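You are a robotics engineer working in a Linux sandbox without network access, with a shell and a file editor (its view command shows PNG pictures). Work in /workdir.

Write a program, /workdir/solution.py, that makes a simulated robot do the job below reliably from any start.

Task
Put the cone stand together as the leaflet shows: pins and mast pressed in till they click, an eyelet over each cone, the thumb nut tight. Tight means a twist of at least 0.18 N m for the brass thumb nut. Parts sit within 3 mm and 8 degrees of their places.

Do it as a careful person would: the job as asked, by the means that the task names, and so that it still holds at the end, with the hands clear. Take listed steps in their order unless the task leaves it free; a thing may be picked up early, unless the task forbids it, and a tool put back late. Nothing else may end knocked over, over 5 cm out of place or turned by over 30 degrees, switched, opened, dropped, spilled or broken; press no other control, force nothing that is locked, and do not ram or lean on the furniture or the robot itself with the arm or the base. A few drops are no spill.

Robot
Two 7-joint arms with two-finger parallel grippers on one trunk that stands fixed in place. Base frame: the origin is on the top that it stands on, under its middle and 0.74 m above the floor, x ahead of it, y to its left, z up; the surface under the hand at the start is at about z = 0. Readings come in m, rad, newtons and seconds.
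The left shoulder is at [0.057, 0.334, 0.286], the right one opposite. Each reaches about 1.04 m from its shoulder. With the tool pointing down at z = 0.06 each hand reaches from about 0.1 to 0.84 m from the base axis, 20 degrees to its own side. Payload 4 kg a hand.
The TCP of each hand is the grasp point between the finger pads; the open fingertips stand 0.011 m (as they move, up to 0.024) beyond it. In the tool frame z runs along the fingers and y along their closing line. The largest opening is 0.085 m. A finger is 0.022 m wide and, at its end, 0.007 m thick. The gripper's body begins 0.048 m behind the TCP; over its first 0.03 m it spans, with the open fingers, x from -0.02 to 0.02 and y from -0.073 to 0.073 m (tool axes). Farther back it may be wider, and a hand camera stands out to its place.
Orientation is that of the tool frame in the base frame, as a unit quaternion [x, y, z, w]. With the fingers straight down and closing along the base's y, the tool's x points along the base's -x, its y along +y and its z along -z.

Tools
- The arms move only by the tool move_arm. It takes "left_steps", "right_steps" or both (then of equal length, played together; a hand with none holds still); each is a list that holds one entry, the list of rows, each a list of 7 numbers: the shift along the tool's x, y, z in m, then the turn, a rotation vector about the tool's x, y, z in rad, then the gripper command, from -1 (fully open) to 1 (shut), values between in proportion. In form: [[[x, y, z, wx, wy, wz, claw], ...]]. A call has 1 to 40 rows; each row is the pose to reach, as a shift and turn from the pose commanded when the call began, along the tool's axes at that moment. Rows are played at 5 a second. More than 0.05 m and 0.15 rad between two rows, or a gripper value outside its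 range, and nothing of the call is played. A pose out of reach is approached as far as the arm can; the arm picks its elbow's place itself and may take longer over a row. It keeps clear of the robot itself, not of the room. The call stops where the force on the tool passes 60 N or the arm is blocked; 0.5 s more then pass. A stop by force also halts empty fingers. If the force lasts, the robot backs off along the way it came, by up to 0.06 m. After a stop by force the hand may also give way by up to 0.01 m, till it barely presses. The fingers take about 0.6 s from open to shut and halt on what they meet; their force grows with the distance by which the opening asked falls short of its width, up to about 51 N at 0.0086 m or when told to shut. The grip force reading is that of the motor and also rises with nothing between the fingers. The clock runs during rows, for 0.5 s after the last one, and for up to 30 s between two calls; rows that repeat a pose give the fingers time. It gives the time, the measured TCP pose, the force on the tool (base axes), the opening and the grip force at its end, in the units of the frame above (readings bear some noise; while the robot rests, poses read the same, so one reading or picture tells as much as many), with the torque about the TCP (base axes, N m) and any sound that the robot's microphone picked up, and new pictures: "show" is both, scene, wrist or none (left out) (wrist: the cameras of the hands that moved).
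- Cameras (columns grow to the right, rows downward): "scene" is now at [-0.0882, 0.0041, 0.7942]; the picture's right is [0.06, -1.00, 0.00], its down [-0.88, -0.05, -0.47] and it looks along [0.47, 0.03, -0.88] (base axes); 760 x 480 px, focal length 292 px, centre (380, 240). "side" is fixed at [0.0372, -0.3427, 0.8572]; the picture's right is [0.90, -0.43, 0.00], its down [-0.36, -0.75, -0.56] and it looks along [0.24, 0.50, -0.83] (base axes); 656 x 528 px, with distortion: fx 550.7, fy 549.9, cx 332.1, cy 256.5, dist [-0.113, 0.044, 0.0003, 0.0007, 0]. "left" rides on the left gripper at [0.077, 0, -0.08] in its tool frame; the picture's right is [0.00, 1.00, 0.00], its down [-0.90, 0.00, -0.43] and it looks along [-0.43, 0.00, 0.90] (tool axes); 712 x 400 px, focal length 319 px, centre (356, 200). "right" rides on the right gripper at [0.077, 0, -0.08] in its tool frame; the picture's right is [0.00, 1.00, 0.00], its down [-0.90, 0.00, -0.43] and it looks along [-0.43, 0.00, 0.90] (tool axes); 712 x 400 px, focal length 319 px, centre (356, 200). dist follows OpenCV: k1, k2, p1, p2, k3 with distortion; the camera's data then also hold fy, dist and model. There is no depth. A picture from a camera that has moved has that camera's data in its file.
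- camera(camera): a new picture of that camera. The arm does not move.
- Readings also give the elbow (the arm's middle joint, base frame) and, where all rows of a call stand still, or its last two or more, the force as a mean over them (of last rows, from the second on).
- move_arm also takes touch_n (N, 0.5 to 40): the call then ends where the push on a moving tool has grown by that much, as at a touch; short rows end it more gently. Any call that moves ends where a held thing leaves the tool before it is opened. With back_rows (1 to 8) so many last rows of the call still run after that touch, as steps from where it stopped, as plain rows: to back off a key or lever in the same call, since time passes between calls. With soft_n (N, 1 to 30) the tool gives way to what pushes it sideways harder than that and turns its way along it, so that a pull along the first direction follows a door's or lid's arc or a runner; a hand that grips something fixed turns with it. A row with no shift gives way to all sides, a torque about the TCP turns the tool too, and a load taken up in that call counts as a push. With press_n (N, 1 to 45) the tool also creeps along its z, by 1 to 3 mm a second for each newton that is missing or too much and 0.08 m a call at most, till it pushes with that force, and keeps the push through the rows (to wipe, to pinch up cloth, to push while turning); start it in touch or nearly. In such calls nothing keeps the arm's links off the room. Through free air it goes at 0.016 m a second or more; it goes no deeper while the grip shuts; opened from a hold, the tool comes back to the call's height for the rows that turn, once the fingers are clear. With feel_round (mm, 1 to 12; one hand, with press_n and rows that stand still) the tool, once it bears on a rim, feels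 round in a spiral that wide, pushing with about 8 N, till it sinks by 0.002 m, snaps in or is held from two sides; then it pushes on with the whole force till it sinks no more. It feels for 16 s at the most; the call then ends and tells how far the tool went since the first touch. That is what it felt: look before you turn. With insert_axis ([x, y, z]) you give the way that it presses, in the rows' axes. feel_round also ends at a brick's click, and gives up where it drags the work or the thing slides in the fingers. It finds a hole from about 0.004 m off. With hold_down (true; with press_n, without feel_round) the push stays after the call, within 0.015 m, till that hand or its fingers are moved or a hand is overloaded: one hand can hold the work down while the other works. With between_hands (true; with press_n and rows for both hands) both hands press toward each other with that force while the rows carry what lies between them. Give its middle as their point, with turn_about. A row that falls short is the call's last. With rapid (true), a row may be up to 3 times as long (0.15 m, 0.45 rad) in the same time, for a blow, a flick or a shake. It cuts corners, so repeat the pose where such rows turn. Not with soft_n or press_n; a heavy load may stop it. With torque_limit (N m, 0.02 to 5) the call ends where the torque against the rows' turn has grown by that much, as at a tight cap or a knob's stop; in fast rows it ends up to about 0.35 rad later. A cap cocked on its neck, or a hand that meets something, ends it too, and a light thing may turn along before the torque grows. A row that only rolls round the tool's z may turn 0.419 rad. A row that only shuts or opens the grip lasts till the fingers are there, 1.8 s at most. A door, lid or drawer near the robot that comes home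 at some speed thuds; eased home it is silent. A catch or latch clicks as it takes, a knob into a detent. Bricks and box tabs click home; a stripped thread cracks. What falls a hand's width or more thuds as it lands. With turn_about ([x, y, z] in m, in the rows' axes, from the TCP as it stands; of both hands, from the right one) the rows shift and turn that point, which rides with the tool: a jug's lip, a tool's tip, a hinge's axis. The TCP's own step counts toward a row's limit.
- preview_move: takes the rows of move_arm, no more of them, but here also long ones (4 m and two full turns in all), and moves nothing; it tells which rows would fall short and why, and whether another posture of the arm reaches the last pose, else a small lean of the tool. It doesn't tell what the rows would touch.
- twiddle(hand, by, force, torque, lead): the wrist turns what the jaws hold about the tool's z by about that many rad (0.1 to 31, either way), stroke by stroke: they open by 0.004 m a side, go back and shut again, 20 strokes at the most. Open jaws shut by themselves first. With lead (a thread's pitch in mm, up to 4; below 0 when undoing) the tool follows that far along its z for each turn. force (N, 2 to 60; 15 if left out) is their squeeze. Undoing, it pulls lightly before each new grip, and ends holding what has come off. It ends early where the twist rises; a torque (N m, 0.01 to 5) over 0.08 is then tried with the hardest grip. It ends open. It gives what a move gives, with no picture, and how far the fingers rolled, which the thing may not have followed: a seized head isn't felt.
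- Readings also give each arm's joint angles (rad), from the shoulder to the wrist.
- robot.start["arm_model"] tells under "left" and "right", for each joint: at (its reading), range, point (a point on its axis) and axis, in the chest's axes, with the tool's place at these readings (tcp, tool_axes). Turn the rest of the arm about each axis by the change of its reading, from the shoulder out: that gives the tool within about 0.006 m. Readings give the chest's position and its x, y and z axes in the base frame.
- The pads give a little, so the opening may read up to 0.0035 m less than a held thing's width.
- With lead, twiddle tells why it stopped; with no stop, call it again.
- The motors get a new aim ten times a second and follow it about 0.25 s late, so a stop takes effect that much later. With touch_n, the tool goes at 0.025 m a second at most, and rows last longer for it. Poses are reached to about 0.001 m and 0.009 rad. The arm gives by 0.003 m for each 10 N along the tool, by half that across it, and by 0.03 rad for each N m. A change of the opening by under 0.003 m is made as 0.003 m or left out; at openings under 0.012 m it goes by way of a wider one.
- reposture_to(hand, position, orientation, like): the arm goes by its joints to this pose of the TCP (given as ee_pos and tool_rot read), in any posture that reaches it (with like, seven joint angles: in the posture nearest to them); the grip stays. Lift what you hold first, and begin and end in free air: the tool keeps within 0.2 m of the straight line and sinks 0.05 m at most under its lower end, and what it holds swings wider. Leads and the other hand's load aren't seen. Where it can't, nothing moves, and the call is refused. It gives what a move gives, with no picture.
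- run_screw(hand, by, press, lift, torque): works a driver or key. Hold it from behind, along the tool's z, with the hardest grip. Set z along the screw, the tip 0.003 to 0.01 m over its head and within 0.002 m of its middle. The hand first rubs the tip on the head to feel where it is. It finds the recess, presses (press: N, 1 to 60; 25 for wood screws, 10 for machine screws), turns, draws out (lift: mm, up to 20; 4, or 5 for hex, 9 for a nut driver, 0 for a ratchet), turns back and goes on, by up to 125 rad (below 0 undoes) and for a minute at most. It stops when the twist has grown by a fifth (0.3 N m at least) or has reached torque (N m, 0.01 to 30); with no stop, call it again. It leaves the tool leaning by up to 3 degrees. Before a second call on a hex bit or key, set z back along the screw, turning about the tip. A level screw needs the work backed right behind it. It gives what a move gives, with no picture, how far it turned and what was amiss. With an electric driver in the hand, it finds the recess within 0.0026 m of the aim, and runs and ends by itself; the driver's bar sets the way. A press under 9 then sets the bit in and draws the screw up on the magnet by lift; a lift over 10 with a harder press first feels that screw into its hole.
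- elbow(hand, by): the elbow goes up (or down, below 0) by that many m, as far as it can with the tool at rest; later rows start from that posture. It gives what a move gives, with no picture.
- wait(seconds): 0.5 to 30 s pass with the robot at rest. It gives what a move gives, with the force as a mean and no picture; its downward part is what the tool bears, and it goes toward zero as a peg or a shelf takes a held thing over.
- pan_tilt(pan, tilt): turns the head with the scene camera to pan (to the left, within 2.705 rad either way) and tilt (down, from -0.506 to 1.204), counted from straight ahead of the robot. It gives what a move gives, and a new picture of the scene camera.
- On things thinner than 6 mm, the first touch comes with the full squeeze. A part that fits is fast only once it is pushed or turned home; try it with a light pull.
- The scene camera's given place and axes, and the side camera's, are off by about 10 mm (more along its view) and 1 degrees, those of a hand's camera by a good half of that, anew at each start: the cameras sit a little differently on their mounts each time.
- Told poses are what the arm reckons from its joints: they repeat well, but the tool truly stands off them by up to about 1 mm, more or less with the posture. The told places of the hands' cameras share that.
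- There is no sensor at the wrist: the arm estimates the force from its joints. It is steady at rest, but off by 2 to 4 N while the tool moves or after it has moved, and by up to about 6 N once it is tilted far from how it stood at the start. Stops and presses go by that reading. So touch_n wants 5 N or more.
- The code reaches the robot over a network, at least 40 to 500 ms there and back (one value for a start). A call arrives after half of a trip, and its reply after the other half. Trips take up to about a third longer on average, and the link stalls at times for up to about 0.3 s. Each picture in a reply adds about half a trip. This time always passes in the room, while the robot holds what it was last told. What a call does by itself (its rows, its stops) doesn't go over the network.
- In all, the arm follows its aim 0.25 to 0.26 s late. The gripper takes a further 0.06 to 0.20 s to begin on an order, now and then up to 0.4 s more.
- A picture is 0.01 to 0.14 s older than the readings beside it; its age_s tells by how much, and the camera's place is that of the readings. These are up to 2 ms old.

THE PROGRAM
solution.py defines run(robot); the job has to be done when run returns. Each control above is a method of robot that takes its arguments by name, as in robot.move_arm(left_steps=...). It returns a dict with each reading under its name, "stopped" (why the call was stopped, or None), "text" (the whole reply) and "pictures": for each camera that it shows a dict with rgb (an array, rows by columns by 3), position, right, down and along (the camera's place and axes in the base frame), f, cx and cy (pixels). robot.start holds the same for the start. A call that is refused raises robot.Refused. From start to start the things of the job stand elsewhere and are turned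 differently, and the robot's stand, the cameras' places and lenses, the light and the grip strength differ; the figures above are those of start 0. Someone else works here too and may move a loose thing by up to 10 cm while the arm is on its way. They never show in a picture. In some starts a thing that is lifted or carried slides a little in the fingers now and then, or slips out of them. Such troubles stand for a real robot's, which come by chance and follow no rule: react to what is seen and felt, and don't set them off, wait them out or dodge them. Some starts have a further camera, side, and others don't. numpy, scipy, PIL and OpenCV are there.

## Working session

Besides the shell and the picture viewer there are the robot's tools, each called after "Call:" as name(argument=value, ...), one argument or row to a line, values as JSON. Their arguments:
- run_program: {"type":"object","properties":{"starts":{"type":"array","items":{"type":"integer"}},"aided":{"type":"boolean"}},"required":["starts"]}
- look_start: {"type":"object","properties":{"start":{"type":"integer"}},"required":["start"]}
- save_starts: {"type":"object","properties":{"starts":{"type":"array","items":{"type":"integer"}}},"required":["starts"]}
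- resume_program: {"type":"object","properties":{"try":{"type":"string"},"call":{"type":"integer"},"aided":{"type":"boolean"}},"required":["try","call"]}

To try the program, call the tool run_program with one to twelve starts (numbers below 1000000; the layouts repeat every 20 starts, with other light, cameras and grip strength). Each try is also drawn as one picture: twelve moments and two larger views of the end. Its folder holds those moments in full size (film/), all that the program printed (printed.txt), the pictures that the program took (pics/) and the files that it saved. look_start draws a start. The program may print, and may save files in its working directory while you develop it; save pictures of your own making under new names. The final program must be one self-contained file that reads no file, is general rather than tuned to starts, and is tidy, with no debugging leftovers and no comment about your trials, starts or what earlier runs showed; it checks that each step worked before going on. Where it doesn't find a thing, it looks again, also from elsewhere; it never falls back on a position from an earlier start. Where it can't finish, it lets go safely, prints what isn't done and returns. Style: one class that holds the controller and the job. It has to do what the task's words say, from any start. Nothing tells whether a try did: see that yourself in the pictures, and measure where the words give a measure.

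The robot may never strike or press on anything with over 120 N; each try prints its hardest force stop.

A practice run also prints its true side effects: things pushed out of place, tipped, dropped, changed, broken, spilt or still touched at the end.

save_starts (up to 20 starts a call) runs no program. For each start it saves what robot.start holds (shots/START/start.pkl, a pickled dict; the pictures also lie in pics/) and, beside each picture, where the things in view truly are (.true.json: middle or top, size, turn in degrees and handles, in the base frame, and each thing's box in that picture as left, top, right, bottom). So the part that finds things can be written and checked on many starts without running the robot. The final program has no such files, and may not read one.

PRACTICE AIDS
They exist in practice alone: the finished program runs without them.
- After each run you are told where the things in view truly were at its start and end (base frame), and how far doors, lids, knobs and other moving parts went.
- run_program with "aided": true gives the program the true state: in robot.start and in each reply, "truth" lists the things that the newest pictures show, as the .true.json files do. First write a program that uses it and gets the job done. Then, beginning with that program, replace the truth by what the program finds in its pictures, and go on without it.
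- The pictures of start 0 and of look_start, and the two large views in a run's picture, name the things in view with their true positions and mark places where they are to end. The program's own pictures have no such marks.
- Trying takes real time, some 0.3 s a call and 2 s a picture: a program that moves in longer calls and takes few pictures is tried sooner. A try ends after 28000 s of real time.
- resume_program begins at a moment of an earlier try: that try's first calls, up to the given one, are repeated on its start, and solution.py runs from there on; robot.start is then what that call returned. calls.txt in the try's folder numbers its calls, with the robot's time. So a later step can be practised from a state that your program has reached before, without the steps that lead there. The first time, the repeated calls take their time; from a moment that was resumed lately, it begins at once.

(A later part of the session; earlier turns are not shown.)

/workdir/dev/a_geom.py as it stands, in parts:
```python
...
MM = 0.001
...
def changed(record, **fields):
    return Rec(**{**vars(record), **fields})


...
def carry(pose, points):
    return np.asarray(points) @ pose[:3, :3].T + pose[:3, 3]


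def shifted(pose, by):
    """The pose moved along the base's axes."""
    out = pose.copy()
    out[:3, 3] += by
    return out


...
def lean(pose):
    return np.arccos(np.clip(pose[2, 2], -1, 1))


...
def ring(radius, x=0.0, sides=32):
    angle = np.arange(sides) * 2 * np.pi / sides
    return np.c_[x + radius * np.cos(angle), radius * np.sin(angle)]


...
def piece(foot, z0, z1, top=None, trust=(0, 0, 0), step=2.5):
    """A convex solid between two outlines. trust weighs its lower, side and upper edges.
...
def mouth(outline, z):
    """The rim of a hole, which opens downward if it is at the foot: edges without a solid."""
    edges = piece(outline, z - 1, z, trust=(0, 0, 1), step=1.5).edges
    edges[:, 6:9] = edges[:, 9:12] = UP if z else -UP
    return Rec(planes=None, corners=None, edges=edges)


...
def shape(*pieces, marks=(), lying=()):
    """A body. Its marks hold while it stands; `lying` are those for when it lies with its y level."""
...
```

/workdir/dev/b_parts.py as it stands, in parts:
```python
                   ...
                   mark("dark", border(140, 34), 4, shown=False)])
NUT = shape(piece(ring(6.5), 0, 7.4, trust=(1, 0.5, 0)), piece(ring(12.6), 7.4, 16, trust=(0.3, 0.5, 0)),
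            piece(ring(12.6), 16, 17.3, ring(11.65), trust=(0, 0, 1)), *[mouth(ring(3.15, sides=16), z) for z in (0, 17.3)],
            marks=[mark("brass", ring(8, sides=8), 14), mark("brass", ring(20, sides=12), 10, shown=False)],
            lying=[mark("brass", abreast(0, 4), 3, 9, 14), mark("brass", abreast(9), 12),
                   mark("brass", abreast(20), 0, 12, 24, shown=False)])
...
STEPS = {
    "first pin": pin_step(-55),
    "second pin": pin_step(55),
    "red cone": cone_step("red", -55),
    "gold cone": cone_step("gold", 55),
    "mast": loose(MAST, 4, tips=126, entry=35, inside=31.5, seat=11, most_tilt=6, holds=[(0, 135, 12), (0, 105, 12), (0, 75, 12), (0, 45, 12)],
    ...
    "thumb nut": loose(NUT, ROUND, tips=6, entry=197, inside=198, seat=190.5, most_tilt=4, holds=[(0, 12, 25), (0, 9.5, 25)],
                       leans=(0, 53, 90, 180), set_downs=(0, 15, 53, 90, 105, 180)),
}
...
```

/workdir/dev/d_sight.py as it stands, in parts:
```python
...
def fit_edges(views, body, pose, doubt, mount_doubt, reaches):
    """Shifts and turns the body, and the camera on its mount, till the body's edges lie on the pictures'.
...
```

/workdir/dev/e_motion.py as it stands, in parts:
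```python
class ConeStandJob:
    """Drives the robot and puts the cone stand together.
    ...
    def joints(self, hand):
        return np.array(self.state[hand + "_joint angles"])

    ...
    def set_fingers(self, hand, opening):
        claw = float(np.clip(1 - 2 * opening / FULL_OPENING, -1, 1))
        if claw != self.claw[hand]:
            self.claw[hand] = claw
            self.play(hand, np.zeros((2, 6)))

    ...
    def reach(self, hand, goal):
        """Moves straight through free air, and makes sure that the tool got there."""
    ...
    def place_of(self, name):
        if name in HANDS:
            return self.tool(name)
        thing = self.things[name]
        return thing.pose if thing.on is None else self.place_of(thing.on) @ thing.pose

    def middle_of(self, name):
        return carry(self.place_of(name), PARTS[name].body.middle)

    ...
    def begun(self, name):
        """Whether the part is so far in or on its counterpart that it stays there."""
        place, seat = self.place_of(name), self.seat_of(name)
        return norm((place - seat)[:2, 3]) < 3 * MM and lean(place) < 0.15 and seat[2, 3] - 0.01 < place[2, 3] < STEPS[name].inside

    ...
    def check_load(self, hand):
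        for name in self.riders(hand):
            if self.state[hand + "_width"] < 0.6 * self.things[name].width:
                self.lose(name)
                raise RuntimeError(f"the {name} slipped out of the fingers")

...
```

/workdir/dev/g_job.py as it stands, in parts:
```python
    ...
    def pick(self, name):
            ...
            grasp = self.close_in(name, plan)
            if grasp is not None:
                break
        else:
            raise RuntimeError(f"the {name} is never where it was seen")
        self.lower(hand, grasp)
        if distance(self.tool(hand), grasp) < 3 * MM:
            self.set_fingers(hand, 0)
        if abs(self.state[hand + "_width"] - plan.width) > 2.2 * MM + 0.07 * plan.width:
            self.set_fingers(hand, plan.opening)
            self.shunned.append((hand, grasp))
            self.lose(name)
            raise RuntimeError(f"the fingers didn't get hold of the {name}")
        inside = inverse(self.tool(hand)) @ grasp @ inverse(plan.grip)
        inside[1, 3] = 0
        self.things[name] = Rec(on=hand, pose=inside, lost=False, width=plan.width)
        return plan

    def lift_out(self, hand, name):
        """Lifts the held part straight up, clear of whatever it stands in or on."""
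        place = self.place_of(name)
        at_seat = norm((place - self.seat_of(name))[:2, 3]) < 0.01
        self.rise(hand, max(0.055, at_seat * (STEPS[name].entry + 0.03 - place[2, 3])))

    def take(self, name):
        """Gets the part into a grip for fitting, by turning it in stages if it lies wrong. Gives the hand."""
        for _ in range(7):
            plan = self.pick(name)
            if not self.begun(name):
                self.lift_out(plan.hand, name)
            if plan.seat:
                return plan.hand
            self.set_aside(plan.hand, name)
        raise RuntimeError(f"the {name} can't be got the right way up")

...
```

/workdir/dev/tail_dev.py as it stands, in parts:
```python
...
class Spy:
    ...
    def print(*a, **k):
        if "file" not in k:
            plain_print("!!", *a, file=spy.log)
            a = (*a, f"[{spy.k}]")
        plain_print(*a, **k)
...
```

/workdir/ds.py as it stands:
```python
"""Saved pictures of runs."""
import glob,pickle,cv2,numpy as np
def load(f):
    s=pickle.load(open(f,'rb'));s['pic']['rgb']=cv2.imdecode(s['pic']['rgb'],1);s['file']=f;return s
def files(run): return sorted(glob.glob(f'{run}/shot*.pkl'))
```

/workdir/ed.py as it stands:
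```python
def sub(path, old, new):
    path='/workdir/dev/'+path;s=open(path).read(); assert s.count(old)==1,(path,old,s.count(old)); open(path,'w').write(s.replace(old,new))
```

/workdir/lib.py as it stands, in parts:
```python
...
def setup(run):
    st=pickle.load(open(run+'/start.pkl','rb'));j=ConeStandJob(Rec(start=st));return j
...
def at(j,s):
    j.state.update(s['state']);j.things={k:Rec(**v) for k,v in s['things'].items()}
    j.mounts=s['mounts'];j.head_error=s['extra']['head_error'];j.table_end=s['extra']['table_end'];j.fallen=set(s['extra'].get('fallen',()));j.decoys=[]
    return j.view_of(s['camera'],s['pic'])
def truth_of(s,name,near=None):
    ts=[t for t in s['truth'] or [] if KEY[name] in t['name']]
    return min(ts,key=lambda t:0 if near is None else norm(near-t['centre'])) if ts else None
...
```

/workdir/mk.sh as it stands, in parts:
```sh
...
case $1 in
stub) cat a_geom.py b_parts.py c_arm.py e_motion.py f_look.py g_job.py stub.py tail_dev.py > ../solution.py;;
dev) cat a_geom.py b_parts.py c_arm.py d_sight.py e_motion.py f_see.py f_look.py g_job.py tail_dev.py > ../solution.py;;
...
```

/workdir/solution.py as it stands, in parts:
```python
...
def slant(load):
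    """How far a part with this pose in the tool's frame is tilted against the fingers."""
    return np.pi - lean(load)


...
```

View /workdir/v/a.png

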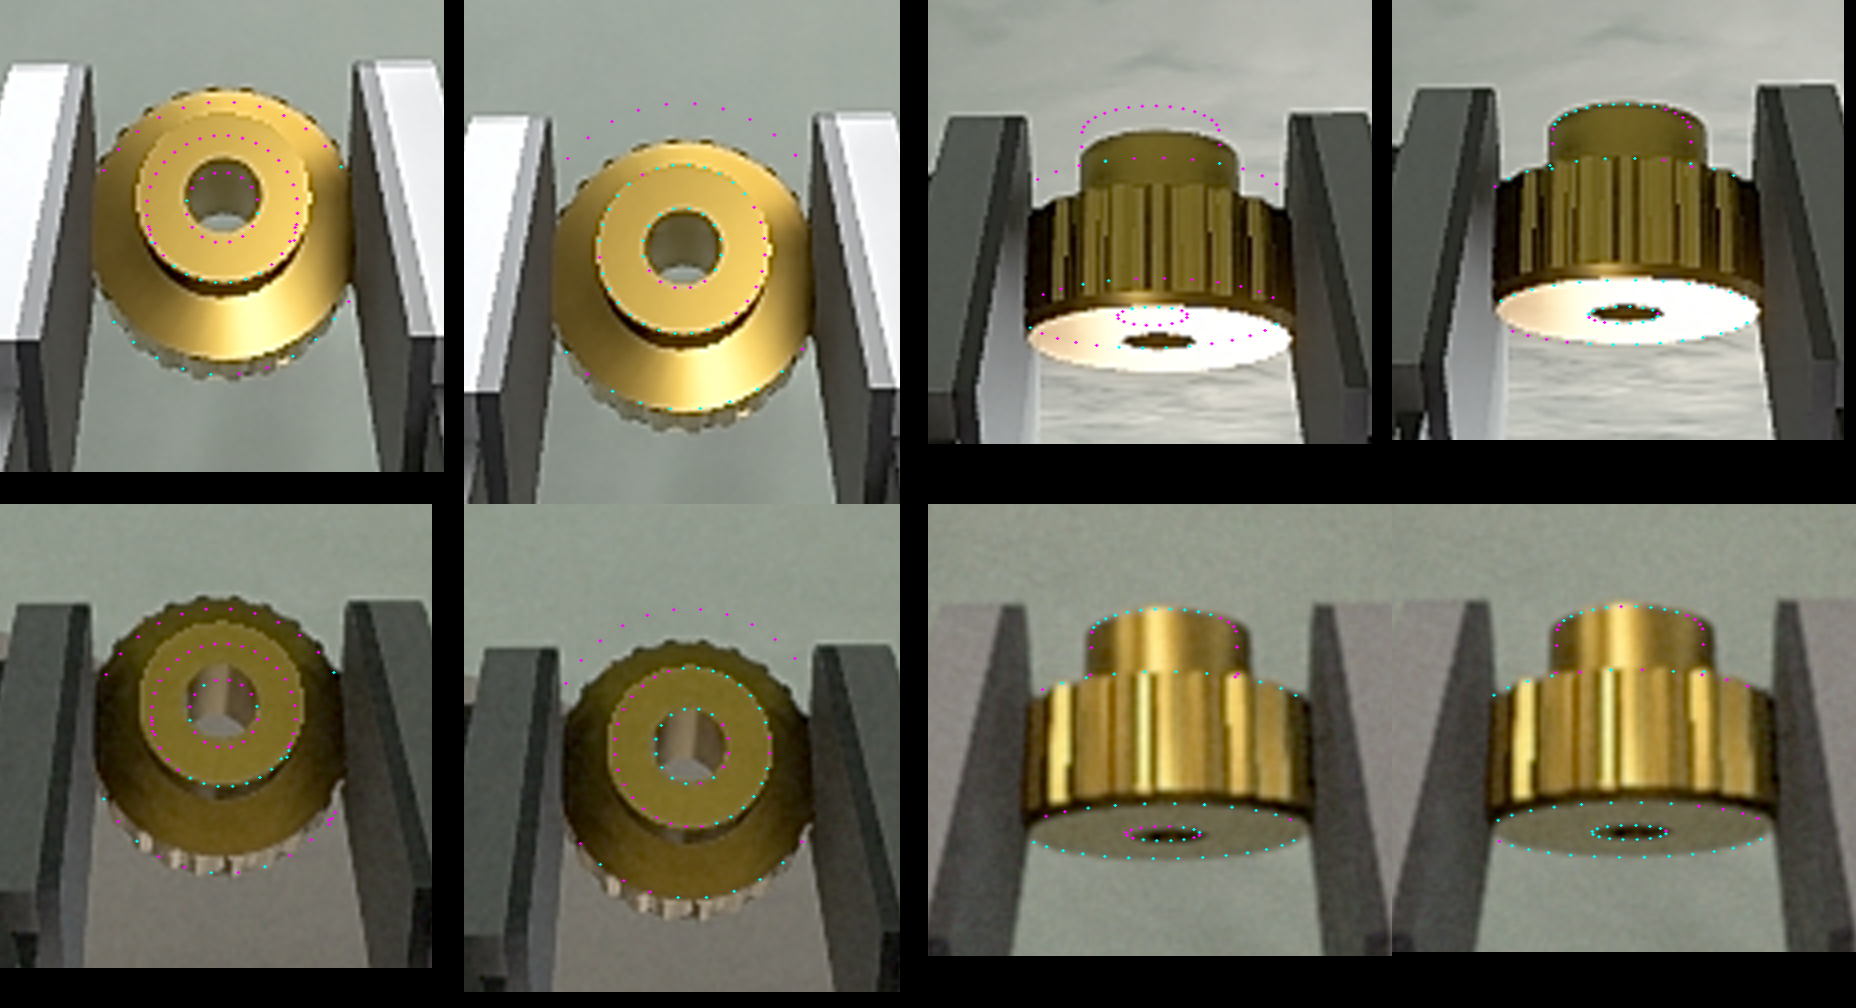

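```bash
cd /workdir && cat > n1.py <<'EOF'
exec(open('lib.py').read())
data=[]
for run in sorted(glob.glob('runs/01[34]_*')):
    j=setup(run);k=0
    for f in files(run):
        s=pickle.load(open(f,'rb'))
        if s['things']['thumb nut']['on']!=s['camera']: continue
        if 'line_up' in s['tag']:
            k+=1
            if k!=2: continue
        elif 'recover/look' in s['tag'] and s['call'] not in (220,309,295): continue
        elif 'recover/set_aside' in s['tag']: continue
        s=load(f);v=at(j,s);t=truth_of(s,'thumb nut');p=j.place_of('thumb nut')
        if t is None or abs(np.degrees(lean(p))-t['tilt'])>3: continue
        p=shifted(p,t['centre']-carry(p,NUT.middle));v.likeness=None
        data.append((v,p,f));print(f,t['tilt'],round(np.degrees(slant(j.things['thumb nut'].pose))))
def nut(rc,zc,rr,zr,rh,H,rt,zt):
    return shape(piece(ring(rc), 0, zc, trust=(1, 0.5, 0)), piece(ring(rc),zc,zr,ring(rr)), piece(ring(rr), zr, zt, trust=(0.3, 0.5, 0)),
            piece(ring(rr), zt, H, ring(rt), trust=(0, 0, 1)), *[mouth(ring(rh, sides=16), z) for z in (0, H)])
def score(x):
    b=nut(*x);return np.array([fit_edges([v],b,p,[.0007]*3+[.01]*3,v.doubt,[6,4,3,2,1.5,1.5]).support for v,p,f in data])
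x=np.array([7.2,4,12.6,7.4,3.15,17.3,11.65,16]);print(score([6.5,7.3,12.6,7.4,3.15,17.3,11.65,16]));best=score(x).mean();print(score(x))
for st in (.3,.3,.15,.15):
    for i in range(8):
        for d in (st,-st):
            y=x.copy();y[i]+=d;sc=score(y).mean()
            if sc>best+1e-3: best,x=sc,y;break
    print(x,best)
print(score(x))
EOF
python3 n1.py
```

```text
runs/013_start0/shot069.pkl 0 0
runs/013_start11/shot051.pkl 0 0
runs/013_start13/shot067.pkl 0 0
runs/013_start17/shot044.pkl 0 0
runs/013_start19/shot058.pkl 0 0
runs/013_start5/shot076.pkl 90 125
runs/013_start5/shot084.pkl 0 35
runs/013_start5/shot085.pkl 15 36
runs/013_start5/shot092.pkl 0 0
runs/013_start7/shot064.pkl 0 0
runs/014_start0/shot043.pkl 0 0
runs/014_start1/shot048.pkl 180 126
runs/014_start1/shot058.pkl 1 35
runs/014_start1/shot071.pkl 180 126
runs/014_start19/shot039.pkl 0 0
runs/014_start2/shot042.pkl 0 0
runs/014_start3/shot048.pkl 0 0
runs/014_start4/shot058.pkl 90 126
runs/014_start4/shot066.pkl 90 36
runs/014_start6/shot054.pkl 0 0
[0.91 0.9  0.85 0.98 0.85 0.29 0.87 0.87 0.91 0.92 0.87 0.31 0.9  0.3  0.85 0.92 0.9  0.32 0.88 0.88]
[0.91 0.9  0.84 0.98 0.81 0.31 0.37 0.93 0.91 0.86 0.87 0.74 0.95 0.7  0.81 0.92 0.85 0.73 0.94 0.88]
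[ 7.5   4.   12.6   7.1   3.15 17.6  11.65 16.  ] 0.8491855517661155
[ 7.5   4.   12.6   7.1   3.15 17.6  11.65 16.  ] 0.8491855517661155
[ 7.5   4.   12.45  7.1   3.3  17.6  11.65 16.  ] 0.8605261746327809
[ 7.5   4.   12.45  7.1   3.3  17.6  11.65 16.  ] 0.8605261746327809
[0.88 0.93 0.88 0.98 0.86 0.35 0.68 0.86 0.91 0.94 0.84 0.93 0.84 0.92 0.87 0.93 0.91 0.97 0.87 0.86]
```

```bash
cd /workdir && python3 - <<'EOF'
from ed import sub
sub('b_parts.py','''NUT = shape(piece(ring(6.5), 0, 7.4, trust=(1, 0.5, 0)), piece(ring(12.6), 7.4, 16, trust=(0.3, 0.5, 0)),
            piece(ring(12.6), 16, 17.3, ring(11.65), trust=(0, 0, 1)), *[mouth(ring(3.15, sides=16), z) for z in (0, 17.3)],''',
'''NUT = shape(piece(ring(7.4), 0, 4, trust=(1, 0.5, 0)), piece(ring(7.4), 4, 7.2, ring(12.5)),
            piece(ring(12.5), 7.2, 16, trust=(0.3, 0.5, 0)), piece(ring(12.5), 16, 17.5, ring(11.65), trust=(0, 0, 1)),
            *[mouth(ring(3.2, sides=16), z) for z in (0, 17.5)],''')
sub('b_parts.py','leans=(0, 53, 90, 180), set_downs=(0, 15, 53, 90, 105, 180))','leans=(0, 54, 90, 180), set_downs=(0, 15, 54, 90, 105, 180))')
sub('g_job.py','''        if abs(self.state[hand + "_width"] - plan.width) > 2.2 * MM + 0.07 * plan.width:
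''','''        excess = self.state[hand + "_width"] - plan.width
        by_corners = name == "mast" and MM < excess < 0.45 * plan.width
        if abs(excess) > 2.2 * MM + 0.07 * plan.width and not by_corners:
''')
sub('g_job.py','''lost=False, width=plan.width)
        return plan
''','''lost=False, width=plan.width)
        return changed(plan, seat=None) if by_corners else plan
''')
sub('g_job.py','''            if not self.begun(name):
                self.lift_out(plan.hand, name)
''','''            if not (plan.seat and self.begun(name)):
                self.lift_out(plan.hand, name)
''')
EOF
./mk.sh dev; for r in runs/01[0134]_*; do grep -B3 "held thing left" $r/log.txt | awk -v r=$r '{print r, $1,$2,$3,$6,$7,$9,$10,$11,$12}' | cut -c1-150 | grep -v "^[^ ]* --" ; done | head -80
```

```text
1792 ../solution.py
runs/010_start6 171 t 332 pick/lower/glide move_arm {'touch_n': 10} [0.4179, -0.4081,
runs/010_start6 172 t 334 pick/set_fingers move_arm [0.4181, -0.4082, 0.0303] w
runs/010_start6 173 t 336 pick/glide move_arm [0.4178, -0.408, 0.0854] w
runs/010_start6 174 t 339 line_up/travel reposture_to [0.3961, -0.2502, 0.1951] w
runs/011_start13 66 t 159 pick/close_in/reach/glide move_arm [0.4483, -0.2418, 0.1012] w
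runs/011_start13 67 t 163 pick/lower/glide move_arm {'touch_n': 10} [0.4484, -0.242,
runs/011_start13 68 t 165 pick/set_fingers move_arm [0.4485, -0.2421, 0.0436] w
runs/011_start13 69 t 167 pick/glide move_arm [0.4486, -0.242, 0.0991] w
runs/011_start17 19 t 67 pick/set_fingers move_arm [0.391, 0.2384, 0.0621] w
runs/011_start17 20 t 69 pick/glide move_arm [0.3909, 0.2384, 0.1175] w
runs/011_start17 21 t 72 line_up/travel/reach/glide move_arm [0.3908, 0.2388, 0.3076] w
runs/011_start17 22 t 75 line_up/travel/take_posture reposture_to [0.2289, 0.0003, 0.2042] w
runs/011_start19 175 t 341 pick/lower/glide move_arm {'touch_n': 10} [0.5376, -0.2515,
runs/011_start19 176 t 342 pick/set_fingers move_arm [0.5376, -0.2515, 0.0304] w
runs/011_start19 177 t 344 pick/glide move_arm [0.5373, -0.2517, 0.0858] w
runs/011_start19 178 t 346 line_up/travel/reach/glide move_arm [0.5378, -0.2514, 0.1852] w
runs/011_start5 173 t 331 pick/close_in/reach/glide move_arm [0.4876, -0.5494, 0.065] w
runs/011_start5 174 t 334 pick/lower/glide move_arm {'touch_n': 10} [0.4878, -0.5491,
runs/011_start5 175 t 335 pick/set_fingers move_arm [0.4879, -0.5492, 0.0305] w
runs/011_start5 176 t 337 pick/glide move_arm [0.4884, -0.5491, 0.0859] w
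runs/011_start5 186 t 350 pick/lower/glide move_arm {'touch_n': 10} [0.4884, -0.5491,
runs/011_start5 187 t 352 pick/set_fingers move_arm [0.4885, -0.5491, 0.0305] w
runs/011_start5 188 t 354 pick/glide move_arm [0.4883, -0.5492, 0.0861] w
runs/011_start5 189 t 357 line_up/travel/take_posture reposture_to [0.4774, -0.5134, 0.1318] w
runs/011_start7 107 t 252 pick/set_fingers move_arm [0.1412, -0.1643, 0.043] w
runs/011_start7 108 t 254 pick/glide move_arm [0.1411, -0.1642, 0.0981] w
runs/011_start7 109 t 256 line_up/make_room/travel/take_posture reposture_to [0.3598, -0.2095, 0.42] w
runs/011_start7 110 t 260 line_up/travel/take_posture reposture_to [0.2268, -0.0887, 0.119] w
runs/013_start13 127 t 293 take/pick/set_fingers move_arm [0.4425, -0.0933, 0.0435] w
runs/013_start13 128 t 295 take/lift_out/rise move_arm [0.4422, -0.0937, 0.0985] w
runs/013_start13 129 t 297 line_up/travel/reach move_arm [0.4426, -0.094, 0.159] w
runs/013_start13 130 t 302 line_up/travel/take_posture reposture_to [0.4432, -0.0545, 0.1616] w
runs/013_start13 153 t 358 take/lift_out/rise move_arm [0.4782, -0.1457, 0.0861] w
runs/013_start13 ## choose_set_down ('right', right cost tool lean 43 cam
runs/013_start13 154 t 360 take/set_aside/travel/reach move_arm [0.4781, -0.146, 0.1461] w
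runs/013_start13 155 t 366 take/set_aside/travel/take_posture reposture_to [0.3763, -0.2814, 0.1627] w
runs/013_start19 69 t 154 take/pick/lower move_arm {'touch_n': 10} [0.2209, -0.1459,
runs/013_start19 70 t 156 take/pick/set_fingers move_arm [0.221, -0.1459, 0.036] w
runs/013_start19 71 t 158 take/lift_out/rise move_arm [0.2207, -0.1465, 0.091] w
runs/013_start19 72 t 161 line_up/travel/take_posture reposture_to [0.2354, -0.0768, 0.1032] w
runs/013_start5 267 t 557 take/pick/lower move_arm {'touch_n': 10} [0.4868, -0.5489,
runs/013_start5 268 t 558 take/pick/set_fingers move_arm [0.4868, -0.5489, 0.0304] w
runs/013_start5 269 t 560 take/lift_out/rise move_arm [0.4868, -0.5486, 0.0854] w
runs/013_start5 270 t 566 line_up/travel/take_posture reposture_to [0.456, -0.4779, 0.175] w
runs/013_start7 75 t 182 take/lift_out/rise move_arm [0.3694, 0.4802, 0.091] w
runs/013_start7 76 t 185 line_up/travel/reach move_arm [0.3691, 0.4805, 0.2813] w
runs/013_start7 77 t 190 line_up/travel/take_posture reposture_to [0.3257, 0.0365, 0.2937] w
runs/013_start7 78 t 193 line_up/travel/reach move_arm [0.3254, 0.0368, 0.1373] w
runs/014_start1 186 t 391 take/pick/set_fingers move_arm [0.1502, 0.2537, 0.0284] w
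runs/014_start1 187 t 393 take/lift_out/rise move_arm [0.1503, 0.254, 0.0834] w
runs/014_start1 ## choose_set_down ('right', right cost tool lean 17 cam
runs/014_start1 188 t 395 take/set_aside/travel/reach move_arm [0.1503, 0.2544, 0.1134] w
runs/014_start1 281 t 612 take/pick/close_in/reach move_arm [0.3108, 0.3836, 0.0651] w
runs/014_start1 282 t 615 take/pick/lower move_arm {'touch_n': 10} [0.3102, 0.3834,
runs/014_start1 283 t 616 take/pick/set_fingers move_arm [0.3104, 0.3833, 0.0302] w
runs/014_start1 284 t 618 take/lift_out/rise move_arm [0.311, 0.3836, 0.0834] w
runs/014_start4 73 t 166 take/pick/set_fingers move_arm [0.1021, 0.0783, 0.0436] w
runs/014_start4 74 t 168 take/lift_out/rise move_arm [0.1019, 0.0784, 0.0984] w
runs/014_start4 75 t 171 line_up/travel/reach move_arm [0.1016, 0.0786, 0.2887] w
runs/014_start4 76 t 176 line_up/travel/take_posture reposture_to [0.1683, 0.0557, 0.2606] w
runs/014_start4 198 t 424 take/pick/close_in/reach move_arm [0.2565, 0.1622, 0.0652] w
runs/014_start4 199 t 427 take/pick/lower move_arm {'touch_n': 10} [0.2563, 0.1622,
runs/014_start4 200 t 428 take/pick/set_fingers move_arm [0.2563, 0.1621, 0.0299] w
runs/014_start4 201 t 430 take/lift_out/rise move_arm [0.2561, 0.1616, 0.0854] w
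runs/014_start5 124 t 250 take/pick/set_fingers move_arm [0.4808, -0.1651, 0.1587] w
runs/014_start5 125 t 252 take/lift_out/rise move_arm [0.4808, -0.1648, 0.2141] w
runs/014_start5 126 t 254 line_up/travel/reach move_arm [0.4802, -0.1647, 0.2443] w
runs/014_start5 127 t 256 line_up/travel/take_posture reposture_to [0.3951, -0.2975, 0.2817] w
runs/014_start6 154 cpu 0.0 left take/pick/close_in/look    
runs/014_start6 155 t 328 take/pick/lower move_arm {'touch_n': 10} [0.2585, -0.3102,
runs/014_start6 156 t 330 take/pick/set_fingers move_arm [0.2585, -0.3102, 0.0264] w
runs/014_start6 157 t 331 take/lift_out/rise move_arm [0.2588, -0.3103, 0.0727] w
runs/014_start6 203 t 427 take/pick/lower move_arm {'touch_n': 10} [0.4177, -0.4081,
runs/014_start6 204 t 428 take/pick/set_fingers move_arm [0.4177, -0.4081, 0.0302] w
runs/014_start6 205 t 430 take/lift_out/rise move_arm [0.4171, -0.4079, 0.0853] w
runs/014_start6 206 t 433 line_up/travel/take_posture reposture_to [0.4166, -0.3299, 0.133] w
```

```bash
cd /workdir && cat > dev/tail_drop.py <<'EOF'


# Development only: each of these parts is let fall once, somewhere on its way.
TO_DROP = set(DROP_LIST)
plain_posture, plain_travel, plain_line_up = ConeStandJob.take_posture, ConeStandJob.travel, ConeStandJob.line_up


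def let_fall(self, hand, name):
    TO_DROP.discard(name)
    self.drop_mode = None
    print(f"(drop {name} at {(self.middle_of(name) - self.place_of('base')[:3, 3]).round(3).tolist()} from the base)", file=self.robot.log)
    self.set_fingers(hand, self.state[hand + "_width"] + 0.008)
    self.set_fingers(hand, 0)
    self.check_load(hand)


def line_up(self, hand, name):
    rng = np.random.default_rng(int(abs(self.state["time"] * 1000 + self.place_of("base")[0, 3] * 1e6)))
    self.drop_mode = None
    if name in TO_DROP:
        self.drop_mode = Rec(hand=hand, name=name, kind=rng.choice(["lift", "way", "hover"], p=[0.15, 0.6, 0.25]), f=rng.uniform(0.3, 1.0), off=rng.uniform(-0.012, 0.012, 3) * [1, 1, 0])
        if self.drop_mode.kind == "lift":
            let_fall(self, hand, name)
    plain_line_up(self, hand, name)


def take_posture(self, hand, posture, halvings=3):
    d = getattr(self, "drop_mode", None)
    if d and d.hand == hand and d.kind == "way" and halvings == 3:
        plain_posture(self, hand, self.joints(hand) + d.f * (posture - self.joints(hand)), 2)
        let_fall(self, hand, d.name)
    return plain_posture(self, hand, posture, halvings)


def travel(self, hand, goal, swivel, opening=None):
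    plain_travel(self, hand, goal, swivel, opening)
    d = getattr(self, "drop_mode", None)
    if d and d.hand == hand and d.kind == "hover":
        self.reach(hand, shifted(goal, d.off))
        let_fall(self, hand, d.name)


ConeStandJob.take_posture, ConeStandJob.travel, ConeStandJob.line_up = take_posture, travel, line_up
EOF
cat > mk.sh <<'EOF'
#!/bin/bash
# usage: mk.sh dev | drop 'python list of parts' | final
cd /workdir/dev
body="a_geom.py b_parts.py c_arm.py d_sight.py e_motion.py f_see.py f_look.py g_job.py"
case $1 in
dev) cat $body tail_dev.py > ../solution.py;;
drop) cat $body tail_dev.py > ../solution.py; sed "s/DROP_LIST/${2:-STEPS}/" tail_drop.py >> ../solution.py;;
final) cat head.py $body tail.py > ../solution.py;;
esac
python3 -m py_compile ../solution.py && wc -l ../solution.py
EOF
cat > ov.sh <<'EOF'
#!/bin/bash
# overview of runs
for r in "$@"; do echo "=== $r"; grep -E "^(!!|\(drop|## (locate_fallen .* views [23]|turning|choose|screw))|REFUSED" $r/log.txt | sed 's/^## //; s/locate_fallen/L/; s/turning_grasp/T/; s/choose_set_down/S/; s/thumb //g; s/ tool lean/ tl/; s/views 3 //' | cut -c1-130; done
EOF
chmod +x ov.sh; ./mk.sh drop
```

```text
1835 ../solution.py
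```

Call:
run_program(
  starts=[28,29,30,32,34,35],
  aided=true,
)

```text
start 28: the program ran to its end; ended at 1052 s after 333 calls; force stops 0; side effects: none; picture: runs/016_start28/film.png
truly, at the start (base frame, m): cone stand base middle [0.292, 0.191, 0.018], turned -5.0 degrees; red thread cone middle [0.358, 0.054, 0.033], turned -16.0 degrees; gold thread cone middle [0.258, -0.016, 0.033], turned -1.0 degrees; thread guide bar middle [0.25, -0.112, 0.005], turned -127.0 degrees; spool pin middle [0.226, 0.324, 0.057], turned 127.0 degrees; spool pin middle [0.27, 0.357, 0.057], turned 127.0 degrees; square mast middle [0.314, 0.391, 0.101], turned -53.0 degrees; brass thumb nut middle [0.293, 0.054, 0.009], turned -51.0 degrees; cone stand leaflet middle [0.572, 0.073, 0.133], turned -96.0 degrees; blue large triangle patch middle [0.426, 0.62, 0.01], turned -88.0 degrees; yellow large triangle patch middle [0.34, 0.65, 0.01], turned -93.0 degrees; blue large triangle patch middle [0.505, 0.64, 0.01], turned -88.0 degrees; parts block middle [0.27, 0.357, 0.016], turned 37.0 degrees; yellow large triangle patch middle [0.425, 0.75, 0.01], turned -93.0 degrees
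truly, at the end (base frame, m): cone stand base middle [0.292, 0.191, 0.018], turned -5.0 degrees; red thread cone middle [0.244, 0.271, 0.017], turned -79.0 degrees; gold thread cone middle [0.258, -0.016, 0.033], turned -1.0 degrees; thread guide bar middle [0.25, -0.112, 0.005], turned -127.0 degrees; spool pin middle [0.237, 0.195, 0.048], turned 64.0 degrees; spool pin middle [0.347, 0.186, 0.048], turned 107.0 degrees; square mast middle [0.314, 0.391, 0.101], turned -53.0 degrees; brass thumb nut middle [0.293, 0.054, 0.009], turned -51.0 degrees; parts block middle [0.27, 0.358, 0.016], turned 37.0 degrees; cone stand leaflet middle [0.572, 0.073, 0.133], turned -96.0 degrees; red small triangle patch middle [0.26, 0.597, 0.01], turned -90.0 degrees
First pin: the first pin slipped out of the fingers. [22]
Second pin: the second pin slipped out of the fingers. [76]
Red cone: the red cone slipped out of the fingers. [139]
Red cone: neither hand can take the red cone. [163]
Red cone: neither hand can take the red cone. [177]
Red cone: neither hand can take the red cone. [191]
Red cone: neither hand can take the red cone. [205]
Red cone: neither hand can take the red cone. [219]
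Red cone: neither hand can take the red cone. [233]
Red cone: neither hand can take the red cone. [247]
Red cone: neither hand can take the red cone. [261]
Red cone: neither hand can take the red cone. [276]
Red cone: neither hand can take the red cone. [290]
Red cone: neither hand can take the red cone. [304]
Red cone: neither hand can take the red cone. [318]
Red cone: neither hand can take the red cone. [332]
Giving up: the red cone couldn't be fitted. [332]
Not fitted: red cone, gold cone, mast, guide bar, thumb nut. [333]

start 29: the program ran to its end; ended at 1694 s after 643 calls; force stops 0; side effects: none; picture: runs/016_start29/film.png
truly, at the start (base frame, m): cone stand base middle [0.231, 0.009, 0.018], turned -135.0 degrees; red thread cone middle [0.127, 0.085, 0.033], turned -26.0 degrees; gold thread cone middle [0.375, -0.01, 0.033], turned -120.0 degrees; thread guide bar middle [0.086, -0.128, 0.005], turned -143.0 degrees; spool pin middle [0.31, 0.236, 0.057], turned 81.0 degrees; spool pin middle [0.364, 0.227, 0.057], turned 81.0 degrees; square mast middle [0.418, 0.219, 0.101], turned -99.0 degrees; brass thumb nut middle [0.267, -0.116, 0.009], turned -15.0 degrees; cone stand leaflet middle [0.454, -0.131, 0.133], turned -134.0 degrees; red small triangle patch middle [0.535, 0.379, 0.01], turned -135.0 degrees; red small triangle patch middle [0.595, 0.439, 0.01], turned -135.0 degrees; yellow large triangle patch middle [0.63, 0.36, 0.01], turned -138.0 degrees; parts block middle [0.364, 0.227, 0.016], turned -9.0 degrees; red small triangle patch middle [0.656, 0.499, 0.01], turned -135.0 degrees; blue large triangle patch middle [0.669, 0.279, 0.01], turned -133.0 degrees; red small triangle patch middle [0.716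, 0.439, 0.01], turned -135.0 degrees
truly, at the end (base frame, m): cone stand base middle [0.225, 0.005, 0.018], turned -134.0 degrees; red thread cone middle [0.188, -0.034, 0.059], turned 152.0 degrees; gold thread cone middle [0.263, 0.045, 0.059], turned 155.0 degrees; thread guide bar middle [0.225, 0.006, 0.186], turned -134.0 degrees; spool pin middle [0.187, -0.034, 0.048], turned 103.0 degrees; spool pin middle [0.264, 0.045, 0.048], turned -35.0 degrees; square mast middle [0.225, 0.005, 0.104], turned -134.0 degrees; brass thumb nut middle [0.225, 0.005, 0.199], turned 166.0 degrees; cone stand leaflet middle [0.454, -0.132, 0.133], turned -134.0 degrees; parts block middle [0.364, 0.227, 0.016], turned -9.0 degrees
First pin: the first pin slipped out of the fingers. [22]
Second pin: the second pin slipped out of the fingers. [112]
Red cone: the red cone slipped out of the fingers. [213]
Red cone: the left hand has no free way. [308]
Red cone: the left hand has no free way. [310]
Gold cone: the gold cone slipped out of the fingers. [380]
Mast: the mast slipped out of the fingers. [461]
Guide bar: the guide bar slipped out of the fingers. [510]
Thumb nut: the thumb nut slipped out of the fingers. [568]
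The cone stand is put together. [643]

start 30: the program ran to its end; ended at 3995 s after 1527 calls; force stops 0; side effects: none; picture: runs/016_start30/film.png
truly, at the start (base frame, m): cone stand base middle [0.236, 0.072, 0.018], turned 119.0 degrees; red thread cone middle [0.222, -0.095, 0.033], turned 141.0 degrees; gold thread cone middle [0.335, -0.24, 0.033], turned -132.0 degrees; thread guide bar middle [0.165, -0.223, 0.005], turned -51.0 degrees; spool pin middle [0.296, 0.235, 0.057], turned 96.0 degrees; spool pin middle [0.35, 0.241, 0.057], turned 96.0 degrees; square mast middle [0.405, 0.247, 0.101], turned -84.0 degrees; brass thumb nut middle [0.384, 0.16, 0.009], turned 83.0 degrees; cone stand leaflet middle [0.569, 0.028, 0.133], turned -89.0 degrees; parts block middle [0.35, 0.241, 0.016], turned 6.0 degrees; blue large triangle patch middle [0.426, 0.52, 0.01], turned -88.0 degrees; red small triangle patch middle [0.26, 0.497, 0.01], turned -90.0 degrees
truly, at the end (base frame, m): cone stand base middle [0.236, 0.072, 0.018], turned 119.0 degrees; red thread cone middle [0.209, 0.121, 0.059], turned 30.0 degrees; gold thread cone middle [0.262, 0.024, 0.059], turned 61.0 degrees; thread guide bar middle [0.153, -0.235, 0.01], turned -45.0 degrees; spool pin middle [0.209, 0.121, 0.048], turned -54.0 degrees; spool pin middle [0.263, 0.024, 0.048], turned 81.0 degrees; square mast middle [0.236, 0.072, 0.104], turned 119.0 degrees; brass thumb nut middle [0.384, 0.16, 0.009], turned 83.0 degrees
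First pin: the first pin slipped out of the fingers. [22]
First pin: the right hand has no free way. [40]
Second pin: the second pin slipped out of the fingers. [105]
Red cone: the red cone slipped out of the fingers. [164]
Gold cone: the gold cone slipped out of the fingers. [251]
Gold cone: the gold cone slipped out of the fingers. [275]
Mast: the mast doesn't show in the fingers as it should. [386]
Mast: the left hand fell short of its aim. [393]
Guide bar: the guide bar slipped out of the fingers. [482]
Guide bar: neither hand can take the guide bar. [515]
Guide bar: neither hand can take the guide bar. [584]
Guide bar: neither hand can take the guide bar. [664]
Guide bar: neither hand can take the guide bar. [744]
Guide bar: neither hand can take the guide bar. [824]
Guide bar: neither hand can take the guide bar. [904]
Guide bar: neither hand can take the guide bar. [983]
Guide bar: neither hand can take the guide bar. [1063]
Guide bar: neither hand can take the guide bar. [1143]
Guide bar: neither hand can take the guide bar. [1288]
Guide bar: neither hand can take the guide bar. [1367]
Guide bar: neither hand can take the guide bar. [1447]
Guide bar: neither hand can take the guide bar. [1526]
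Giving up: the guide bar couldn't be fitted. [1526]
Not fitted: guide bar, thumb nut. [1527]

start 32: the program ran to its end; ended at 3283 s after 1482 calls; force stops 0; side effects: none; picture: runs/016_start32/film.png
truly, at the start (base frame, m): cone stand base middle [0.303, 0.014, 0.018], turned 33.0 degrees; red thread cone middle [0.129, -0.054, 0.033], turned 160.0 degrees; gold thread cone middle [0.235, -0.161, 0.033], turned 81.0 degrees; thread guide bar middle [0.353, -0.254, 0.005], turned -166.0 degrees; spool pin middle [0.197, 0.205, 0.057], turned 95.0 degrees; spool pin middle [0.252, 0.21, 0.057], turned 95.0 degrees; square mast middle [0.307, 0.215, 0.101], turned -85.0 degrees; brass thumb nut middle [0.352, -0.127, 0.009], turned 130.0 degrees; cone stand leaflet middle [0.591, 0.029, 0.133], turned -90.0 degrees; blue large triangle patch middle [0.506, 0.54, 0.01], turned -88.0 degrees; blue large triangle patch middle [0.426, 0.52, 0.01], turned -88.0 degrees; yellow large triangle patch middle [0.341, 0.55, 0.01], turned -93.0 degrees; yellow large triangle patch middle [0.425, 0.65, 0.01], turned -93.0 degrees; red small triangle patch middle [0.26, 0.497, 0.01], turned -90.0 degrees; parts block middle [0.252, 0.21, 0.016], turned 5.0 degrees
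truly, at the end (base frame, m): cone stand base middle [0.303, 0.014, 0.018], turned 33.0 degrees; red thread cone middle [0.257, -0.016, 0.059], turned 79.0 degrees; gold thread cone middle [0.349, 0.045, 0.06], turned 97.0 degrees; thread guide bar middle [0.354, -0.257, 0.01], turned -180.0 degrees; spool pin middle [0.257, -0.016, 0.048], turned -25.0 degrees; spool pin middle [0.349, 0.044, 0.049], turned 15.0 degrees; square mast middle [0.303, 0.014, 0.104], turned -147.0 degrees; brass thumb nut middle [0.352, -0.127, 0.009], turned 130.0 degrees; cone stand leaflet middle [0.591, 0.029, 0.133], turned -90.0 degrees; red small triangle patch middle [0.26, 0.582, 0.01], turned -90.0 degrees; red small triangle patch middle [0.26, 0.497, 0.01], turned -90.0 degrees; yellow large triangle patch middle [0.341, 0.55, 0.01], turned -93.0 degrees
First pin: the first pin slipped out of the fingers. [23]
Second pin: the second pin slipped out of the fingers. [80]
Red cone: the red cone slipped out of the fingers. [200]
Red cone: the red cone slipped out of the fingers. [226]
Red cone: the right hand has no free way. [249]
Red cone: the right hand has no free way. [251]
Red cone: the right hand has no free way. [253]
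Red cone: the right hand has no free way. [255]
Red cone: the right hand has no free way. [257]
Gold cone: the gold cone slipped out of the fingers. [313]
Mast: the mast slipped out of the fingers. [423]
Guide bar: the guide bar slipped out of the fingers. [473]
Guide bar: neither hand can take the guide bar. [484]
Guide bar: neither hand can take the guide bar. [595]
Guide bar: neither hand can take the guide bar. [691]
Guide bar: neither hand can take the guide bar. [799]
Guide bar: the fingers didn't get hold of the guide bar. [895]
Guide bar: neither hand can take the guide bar. [906]
Guide bar: neither hand can take the guide bar. [1000]
Guide bar: neither hand can take the guide bar. [1010]
Guide bar: neither hand can take the guide bar. [1062]
Guide bar: the fingers didn't get hold of the guide bar. [1172]
Guide bar: the fingers didn't get hold of the guide bar. [1292]
Guide bar: neither hand can take the guide bar. [1387]
Guide bar: neither hand can take the guide bar. [1481]
Giving up: the guide bar couldn't be fitted. [1481]
Not fitted: guide bar, thumb nut. [1482]

start 34: the program ran to its end; ended at 1775 s after 682 calls; force stops 0; side effects: none; picture: runs/016_start34/film.png
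truly, at the start (base frame, m): cone stand base middle [0.218, -0.082, 0.018], turned -141.0 degrees; red thread cone middle [0.461, -0.055, 0.033], turned -7.0 degrees; gold thread cone middle [0.389, -0.131, 0.033], turned 99.0 degrees; thread guide bar middle [0.239, -0.371, 0.005], turned 81.0 degrees; spool pin middle [0.383, 0.043, 0.057], turned 103.0 degrees; spool pin middle [0.437, 0.055, 0.057], turned 103.0 degrees; square mast middle [0.49, 0.067, 0.101], turned -77.0 degrees; brass thumb nut middle [0.431, -0.254, 0.009], turned 60.0 degrees; parts block middle [0.437, 0.055, 0.016], turned 13.0 degrees; cone stand leaflet middle [0.642, -0.165, 0.133], turned -92.0 degrees; red small triangle patch middle [0.311, 0.346, 0.01], turned -90.0 degrees
truly, at the end (base frame, m): cone stand base middle [0.218, -0.083, 0.018], turned -142.0 degrees; red thread cone middle [0.174, -0.117, 0.059], turned 92.0 degrees; gold thread cone middle [0.261, -0.048, 0.059], turned 178.0 degrees; thread guide bar middle [0.109, -0.056, 0.011], turned 162.0 degrees; spool pin middle [0.175, -0.117, 0.048], turned 180.0 degrees; spool pin middle [0.261, -0.048, 0.048], turned 3.0 degrees; square mast middle [0.218, -0.083, 0.104], turned 129.0 degrees; brass thumb nut middle [0.431, -0.254, 0.009], turned 60.0 degrees; red small triangle patch middle [0.311, 0.346, 0.01], turned -90.0 degrees; yellow large triangle patch middle [0.391, 0.4, 0.01], turned -93.0 degrees; red small triangle patch middle [0.311, 0.431, 0.01], turned -90.0 degrees; blue large triangle patch middle [0.476, 0.37, 0.01], turned -88.0 degrees; red small triangle patch middle [0.396, 0.516, 0.01], turned -90.0 degrees; red small triangle patch middle [0.311, 0.516, 0.01], turned -90.0 degrees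; yellow large triangle patch middle [0.476, 0.5, 0.01], turned -93.0 degrees; blue large triangle patch middle [0.556, 0.39, 0.01], turned -88.0 degrees
First pin: the first pin slipped out of the fingers. [21]
Second pin: the second pin doesn't show in the fingers as it should. [111]
Second pin: the right hand fell short of its aim. [118]
Red cone: the red cone slipped out of the fingers. [183]
Gold cone: the gold cone slipped out of the fingers. [289]
Mast: the mast has swung in the fingers. [372]
Mast: neither hand can take the mast. [397]
Mast: neither hand can take the mast. [409]
Guide bar: the guide bar slipped out of the fingers. [489]
Guide bar: neither hand can take the guide bar. [510]
Guide bar: neither hand can take the guide bar. [527]
Guide bar: neither hand can take the guide bar. [541]
Guide bar: neither hand can take the guide bar. [555]
Guide bar: neither hand can take the guide bar. [569]
Guide bar: neither hand can take the guide bar. [583]
Guide bar: neither hand can take the guide bar. [597]
Guide bar: neither hand can take the guide bar. [611]
Guide bar: neither hand can take the guide bar. [625]
Guide bar: neither hand can take the guide bar. [639]
Guide bar: neither hand can take the guide bar. [653]
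Guide bar: neither hand can take the guide bar. [667]
Guide bar: neither hand can take the guide bar. [681]
Giving up: the guide bar couldn't be fitted. [681]
Not fitted: guide bar, thumb nut. [682]

start 35: the program ran to its end; ended at 3040 s after 1126 calls; force stops 0; side effects: none; picture: runs/016_start35/film.png
truly, at the start (base frame, m): cone stand base middle [0.283, 0.187, 0.018], turned -63.0 degrees; red thread cone middle [0.258, -0.046, 0.033], turned -72.0 degrees; gold thread cone middle [0.104, 0.18, 0.033], turned -119.0 degrees; thread guide bar middle [0.074, -0.15, 0.005], turned 99.0 degrees; spool pin middle [0.383, 0.288, 0.057], turned 62.0 degrees; spool pin middle [0.431, 0.262, 0.057], turned 62.0 degrees; square mast middle [0.48, 0.236, 0.101], turned -118.0 degrees; brass thumb nut middle [0.184, -0.197, 0.009], turned -20.0 degrees; cone stand leaflet middle [0.512, -0.04, 0.133], turned -132.0 degrees; parts block middle [0.431, 0.262, 0.016], turned -28.0 degrees; red small triangle patch middle [0.571, 0.485, 0.01], turned -135.0 degrees; red small triangle patch middle [0.631, 0.545, 0.01], turned -135.0 degrees; yellow large triangle patch middle [0.665, 0.466, 0.01], turned -138.0 degrees; red small triangle patch middle [0.691, 0.605, 0.01], turned -135.0 degrees; green square patch middle [0.662, 0.72, 0.01], turned -132.0 degrees
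truly, at the end (base frame, m): cone stand base middle [0.283, 0.187, 0.018], turned -63.0 degrees; red thread cone middle [0.259, 0.236, 0.059], turned 114.0 degrees; gold thread cone middle [0.011, 0.277, 0.017], turned 75.0 degrees; thread guide bar middle [0.074, -0.15, 0.005], turned 99.0 degrees; spool pin middle [0.259, 0.236, 0.048], turned 141.0 degrees; spool pin middle [0.308, 0.138, 0.048], turned -49.0 degrees; square mast middle [0.48, 0.235, 0.101], turned -118.0 degrees; brass thumb nut middle [0.184, -0.197, 0.009], turned -20.0 degrees; parts block middle [0.431, 0.261, 0.016], turned -28.0 degrees; cone stand leaflet middle [0.512, -0.04, 0.133], turned -132.0 degrees

Can't look from there: the right hand has no free way. [961]
Can't look from there: the right hand has no free way. [961]
Gold cone: neither hand can take the gold cone. [977]
Can't look from there: the right hand has no free way. [986]
Can't look from there: the right hand has no free way. [986]
Can't look from there: the right hand has no free way. [986]
Can't look from there: the right hand has no free way. [996]
Gold cone: neither hand can take the gold cone. [999]
Can't look from there: the right hand has no free way. [1006]
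Can't look from there: the right hand has no free way. [1006]
Can't look from there: the right hand has no free way. [1006]
Can't look from there: the right hand has no free way. [1048]
Can't look from there: the right hand has no free way. [1048]
Can't look from there: the right hand has no free way. [1055]
Can't look from there: the right hand has no free way. [1055]
Can't look from there: the right hand has no free way. [1055]
Can't look from there: the right hand has no free way. [1056]
Can't look from there: the right hand has no free way. [1056]
Can't look from there: the right hand has no free way. [1056]
Can't look from there: the right hand has no free way. [1063]
Can't look from there: the right hand has no free way. [1063]
Can't look from there: the right hand has no free way. [1081]
Can't look from there: the right hand has no free way. [1081]
Can't look from there: the right hand has no free way. [1081]
Can't look from there: the right hand has no free way. [1104]
Can't look from there: the right hand has no free way. [1104]
Can't look from there: the right hand has no free way. [1108]
Can't look from there: the right hand has no free way. [1108]
Can't look from there: the right hand has no free way. [1108]
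Can't look from there: the right hand has no free way. [1109]
Can't look from there: the right hand has no free way. [1109]
Can't look from there: the right hand has no free way. [1109]
Can't look from there: the right hand has no free way. [1111]
Can't look from there: the right hand has no free way. [1111]
Can't look from there: the right hand has no free way. [1111]
Can't look from there: the right hand has no free way. [1112]
Can't look from there: the right hand has no free way. [1112]
Can't look from there: the right hand has no free way. [1112]
Gold cone: neither hand can take the gold cone. [1125]
Giving up: the gold cone couldn't be fitted. [1125]
Not fitted: gold cone, mast, guide bar, thumb nut. [1126]
```

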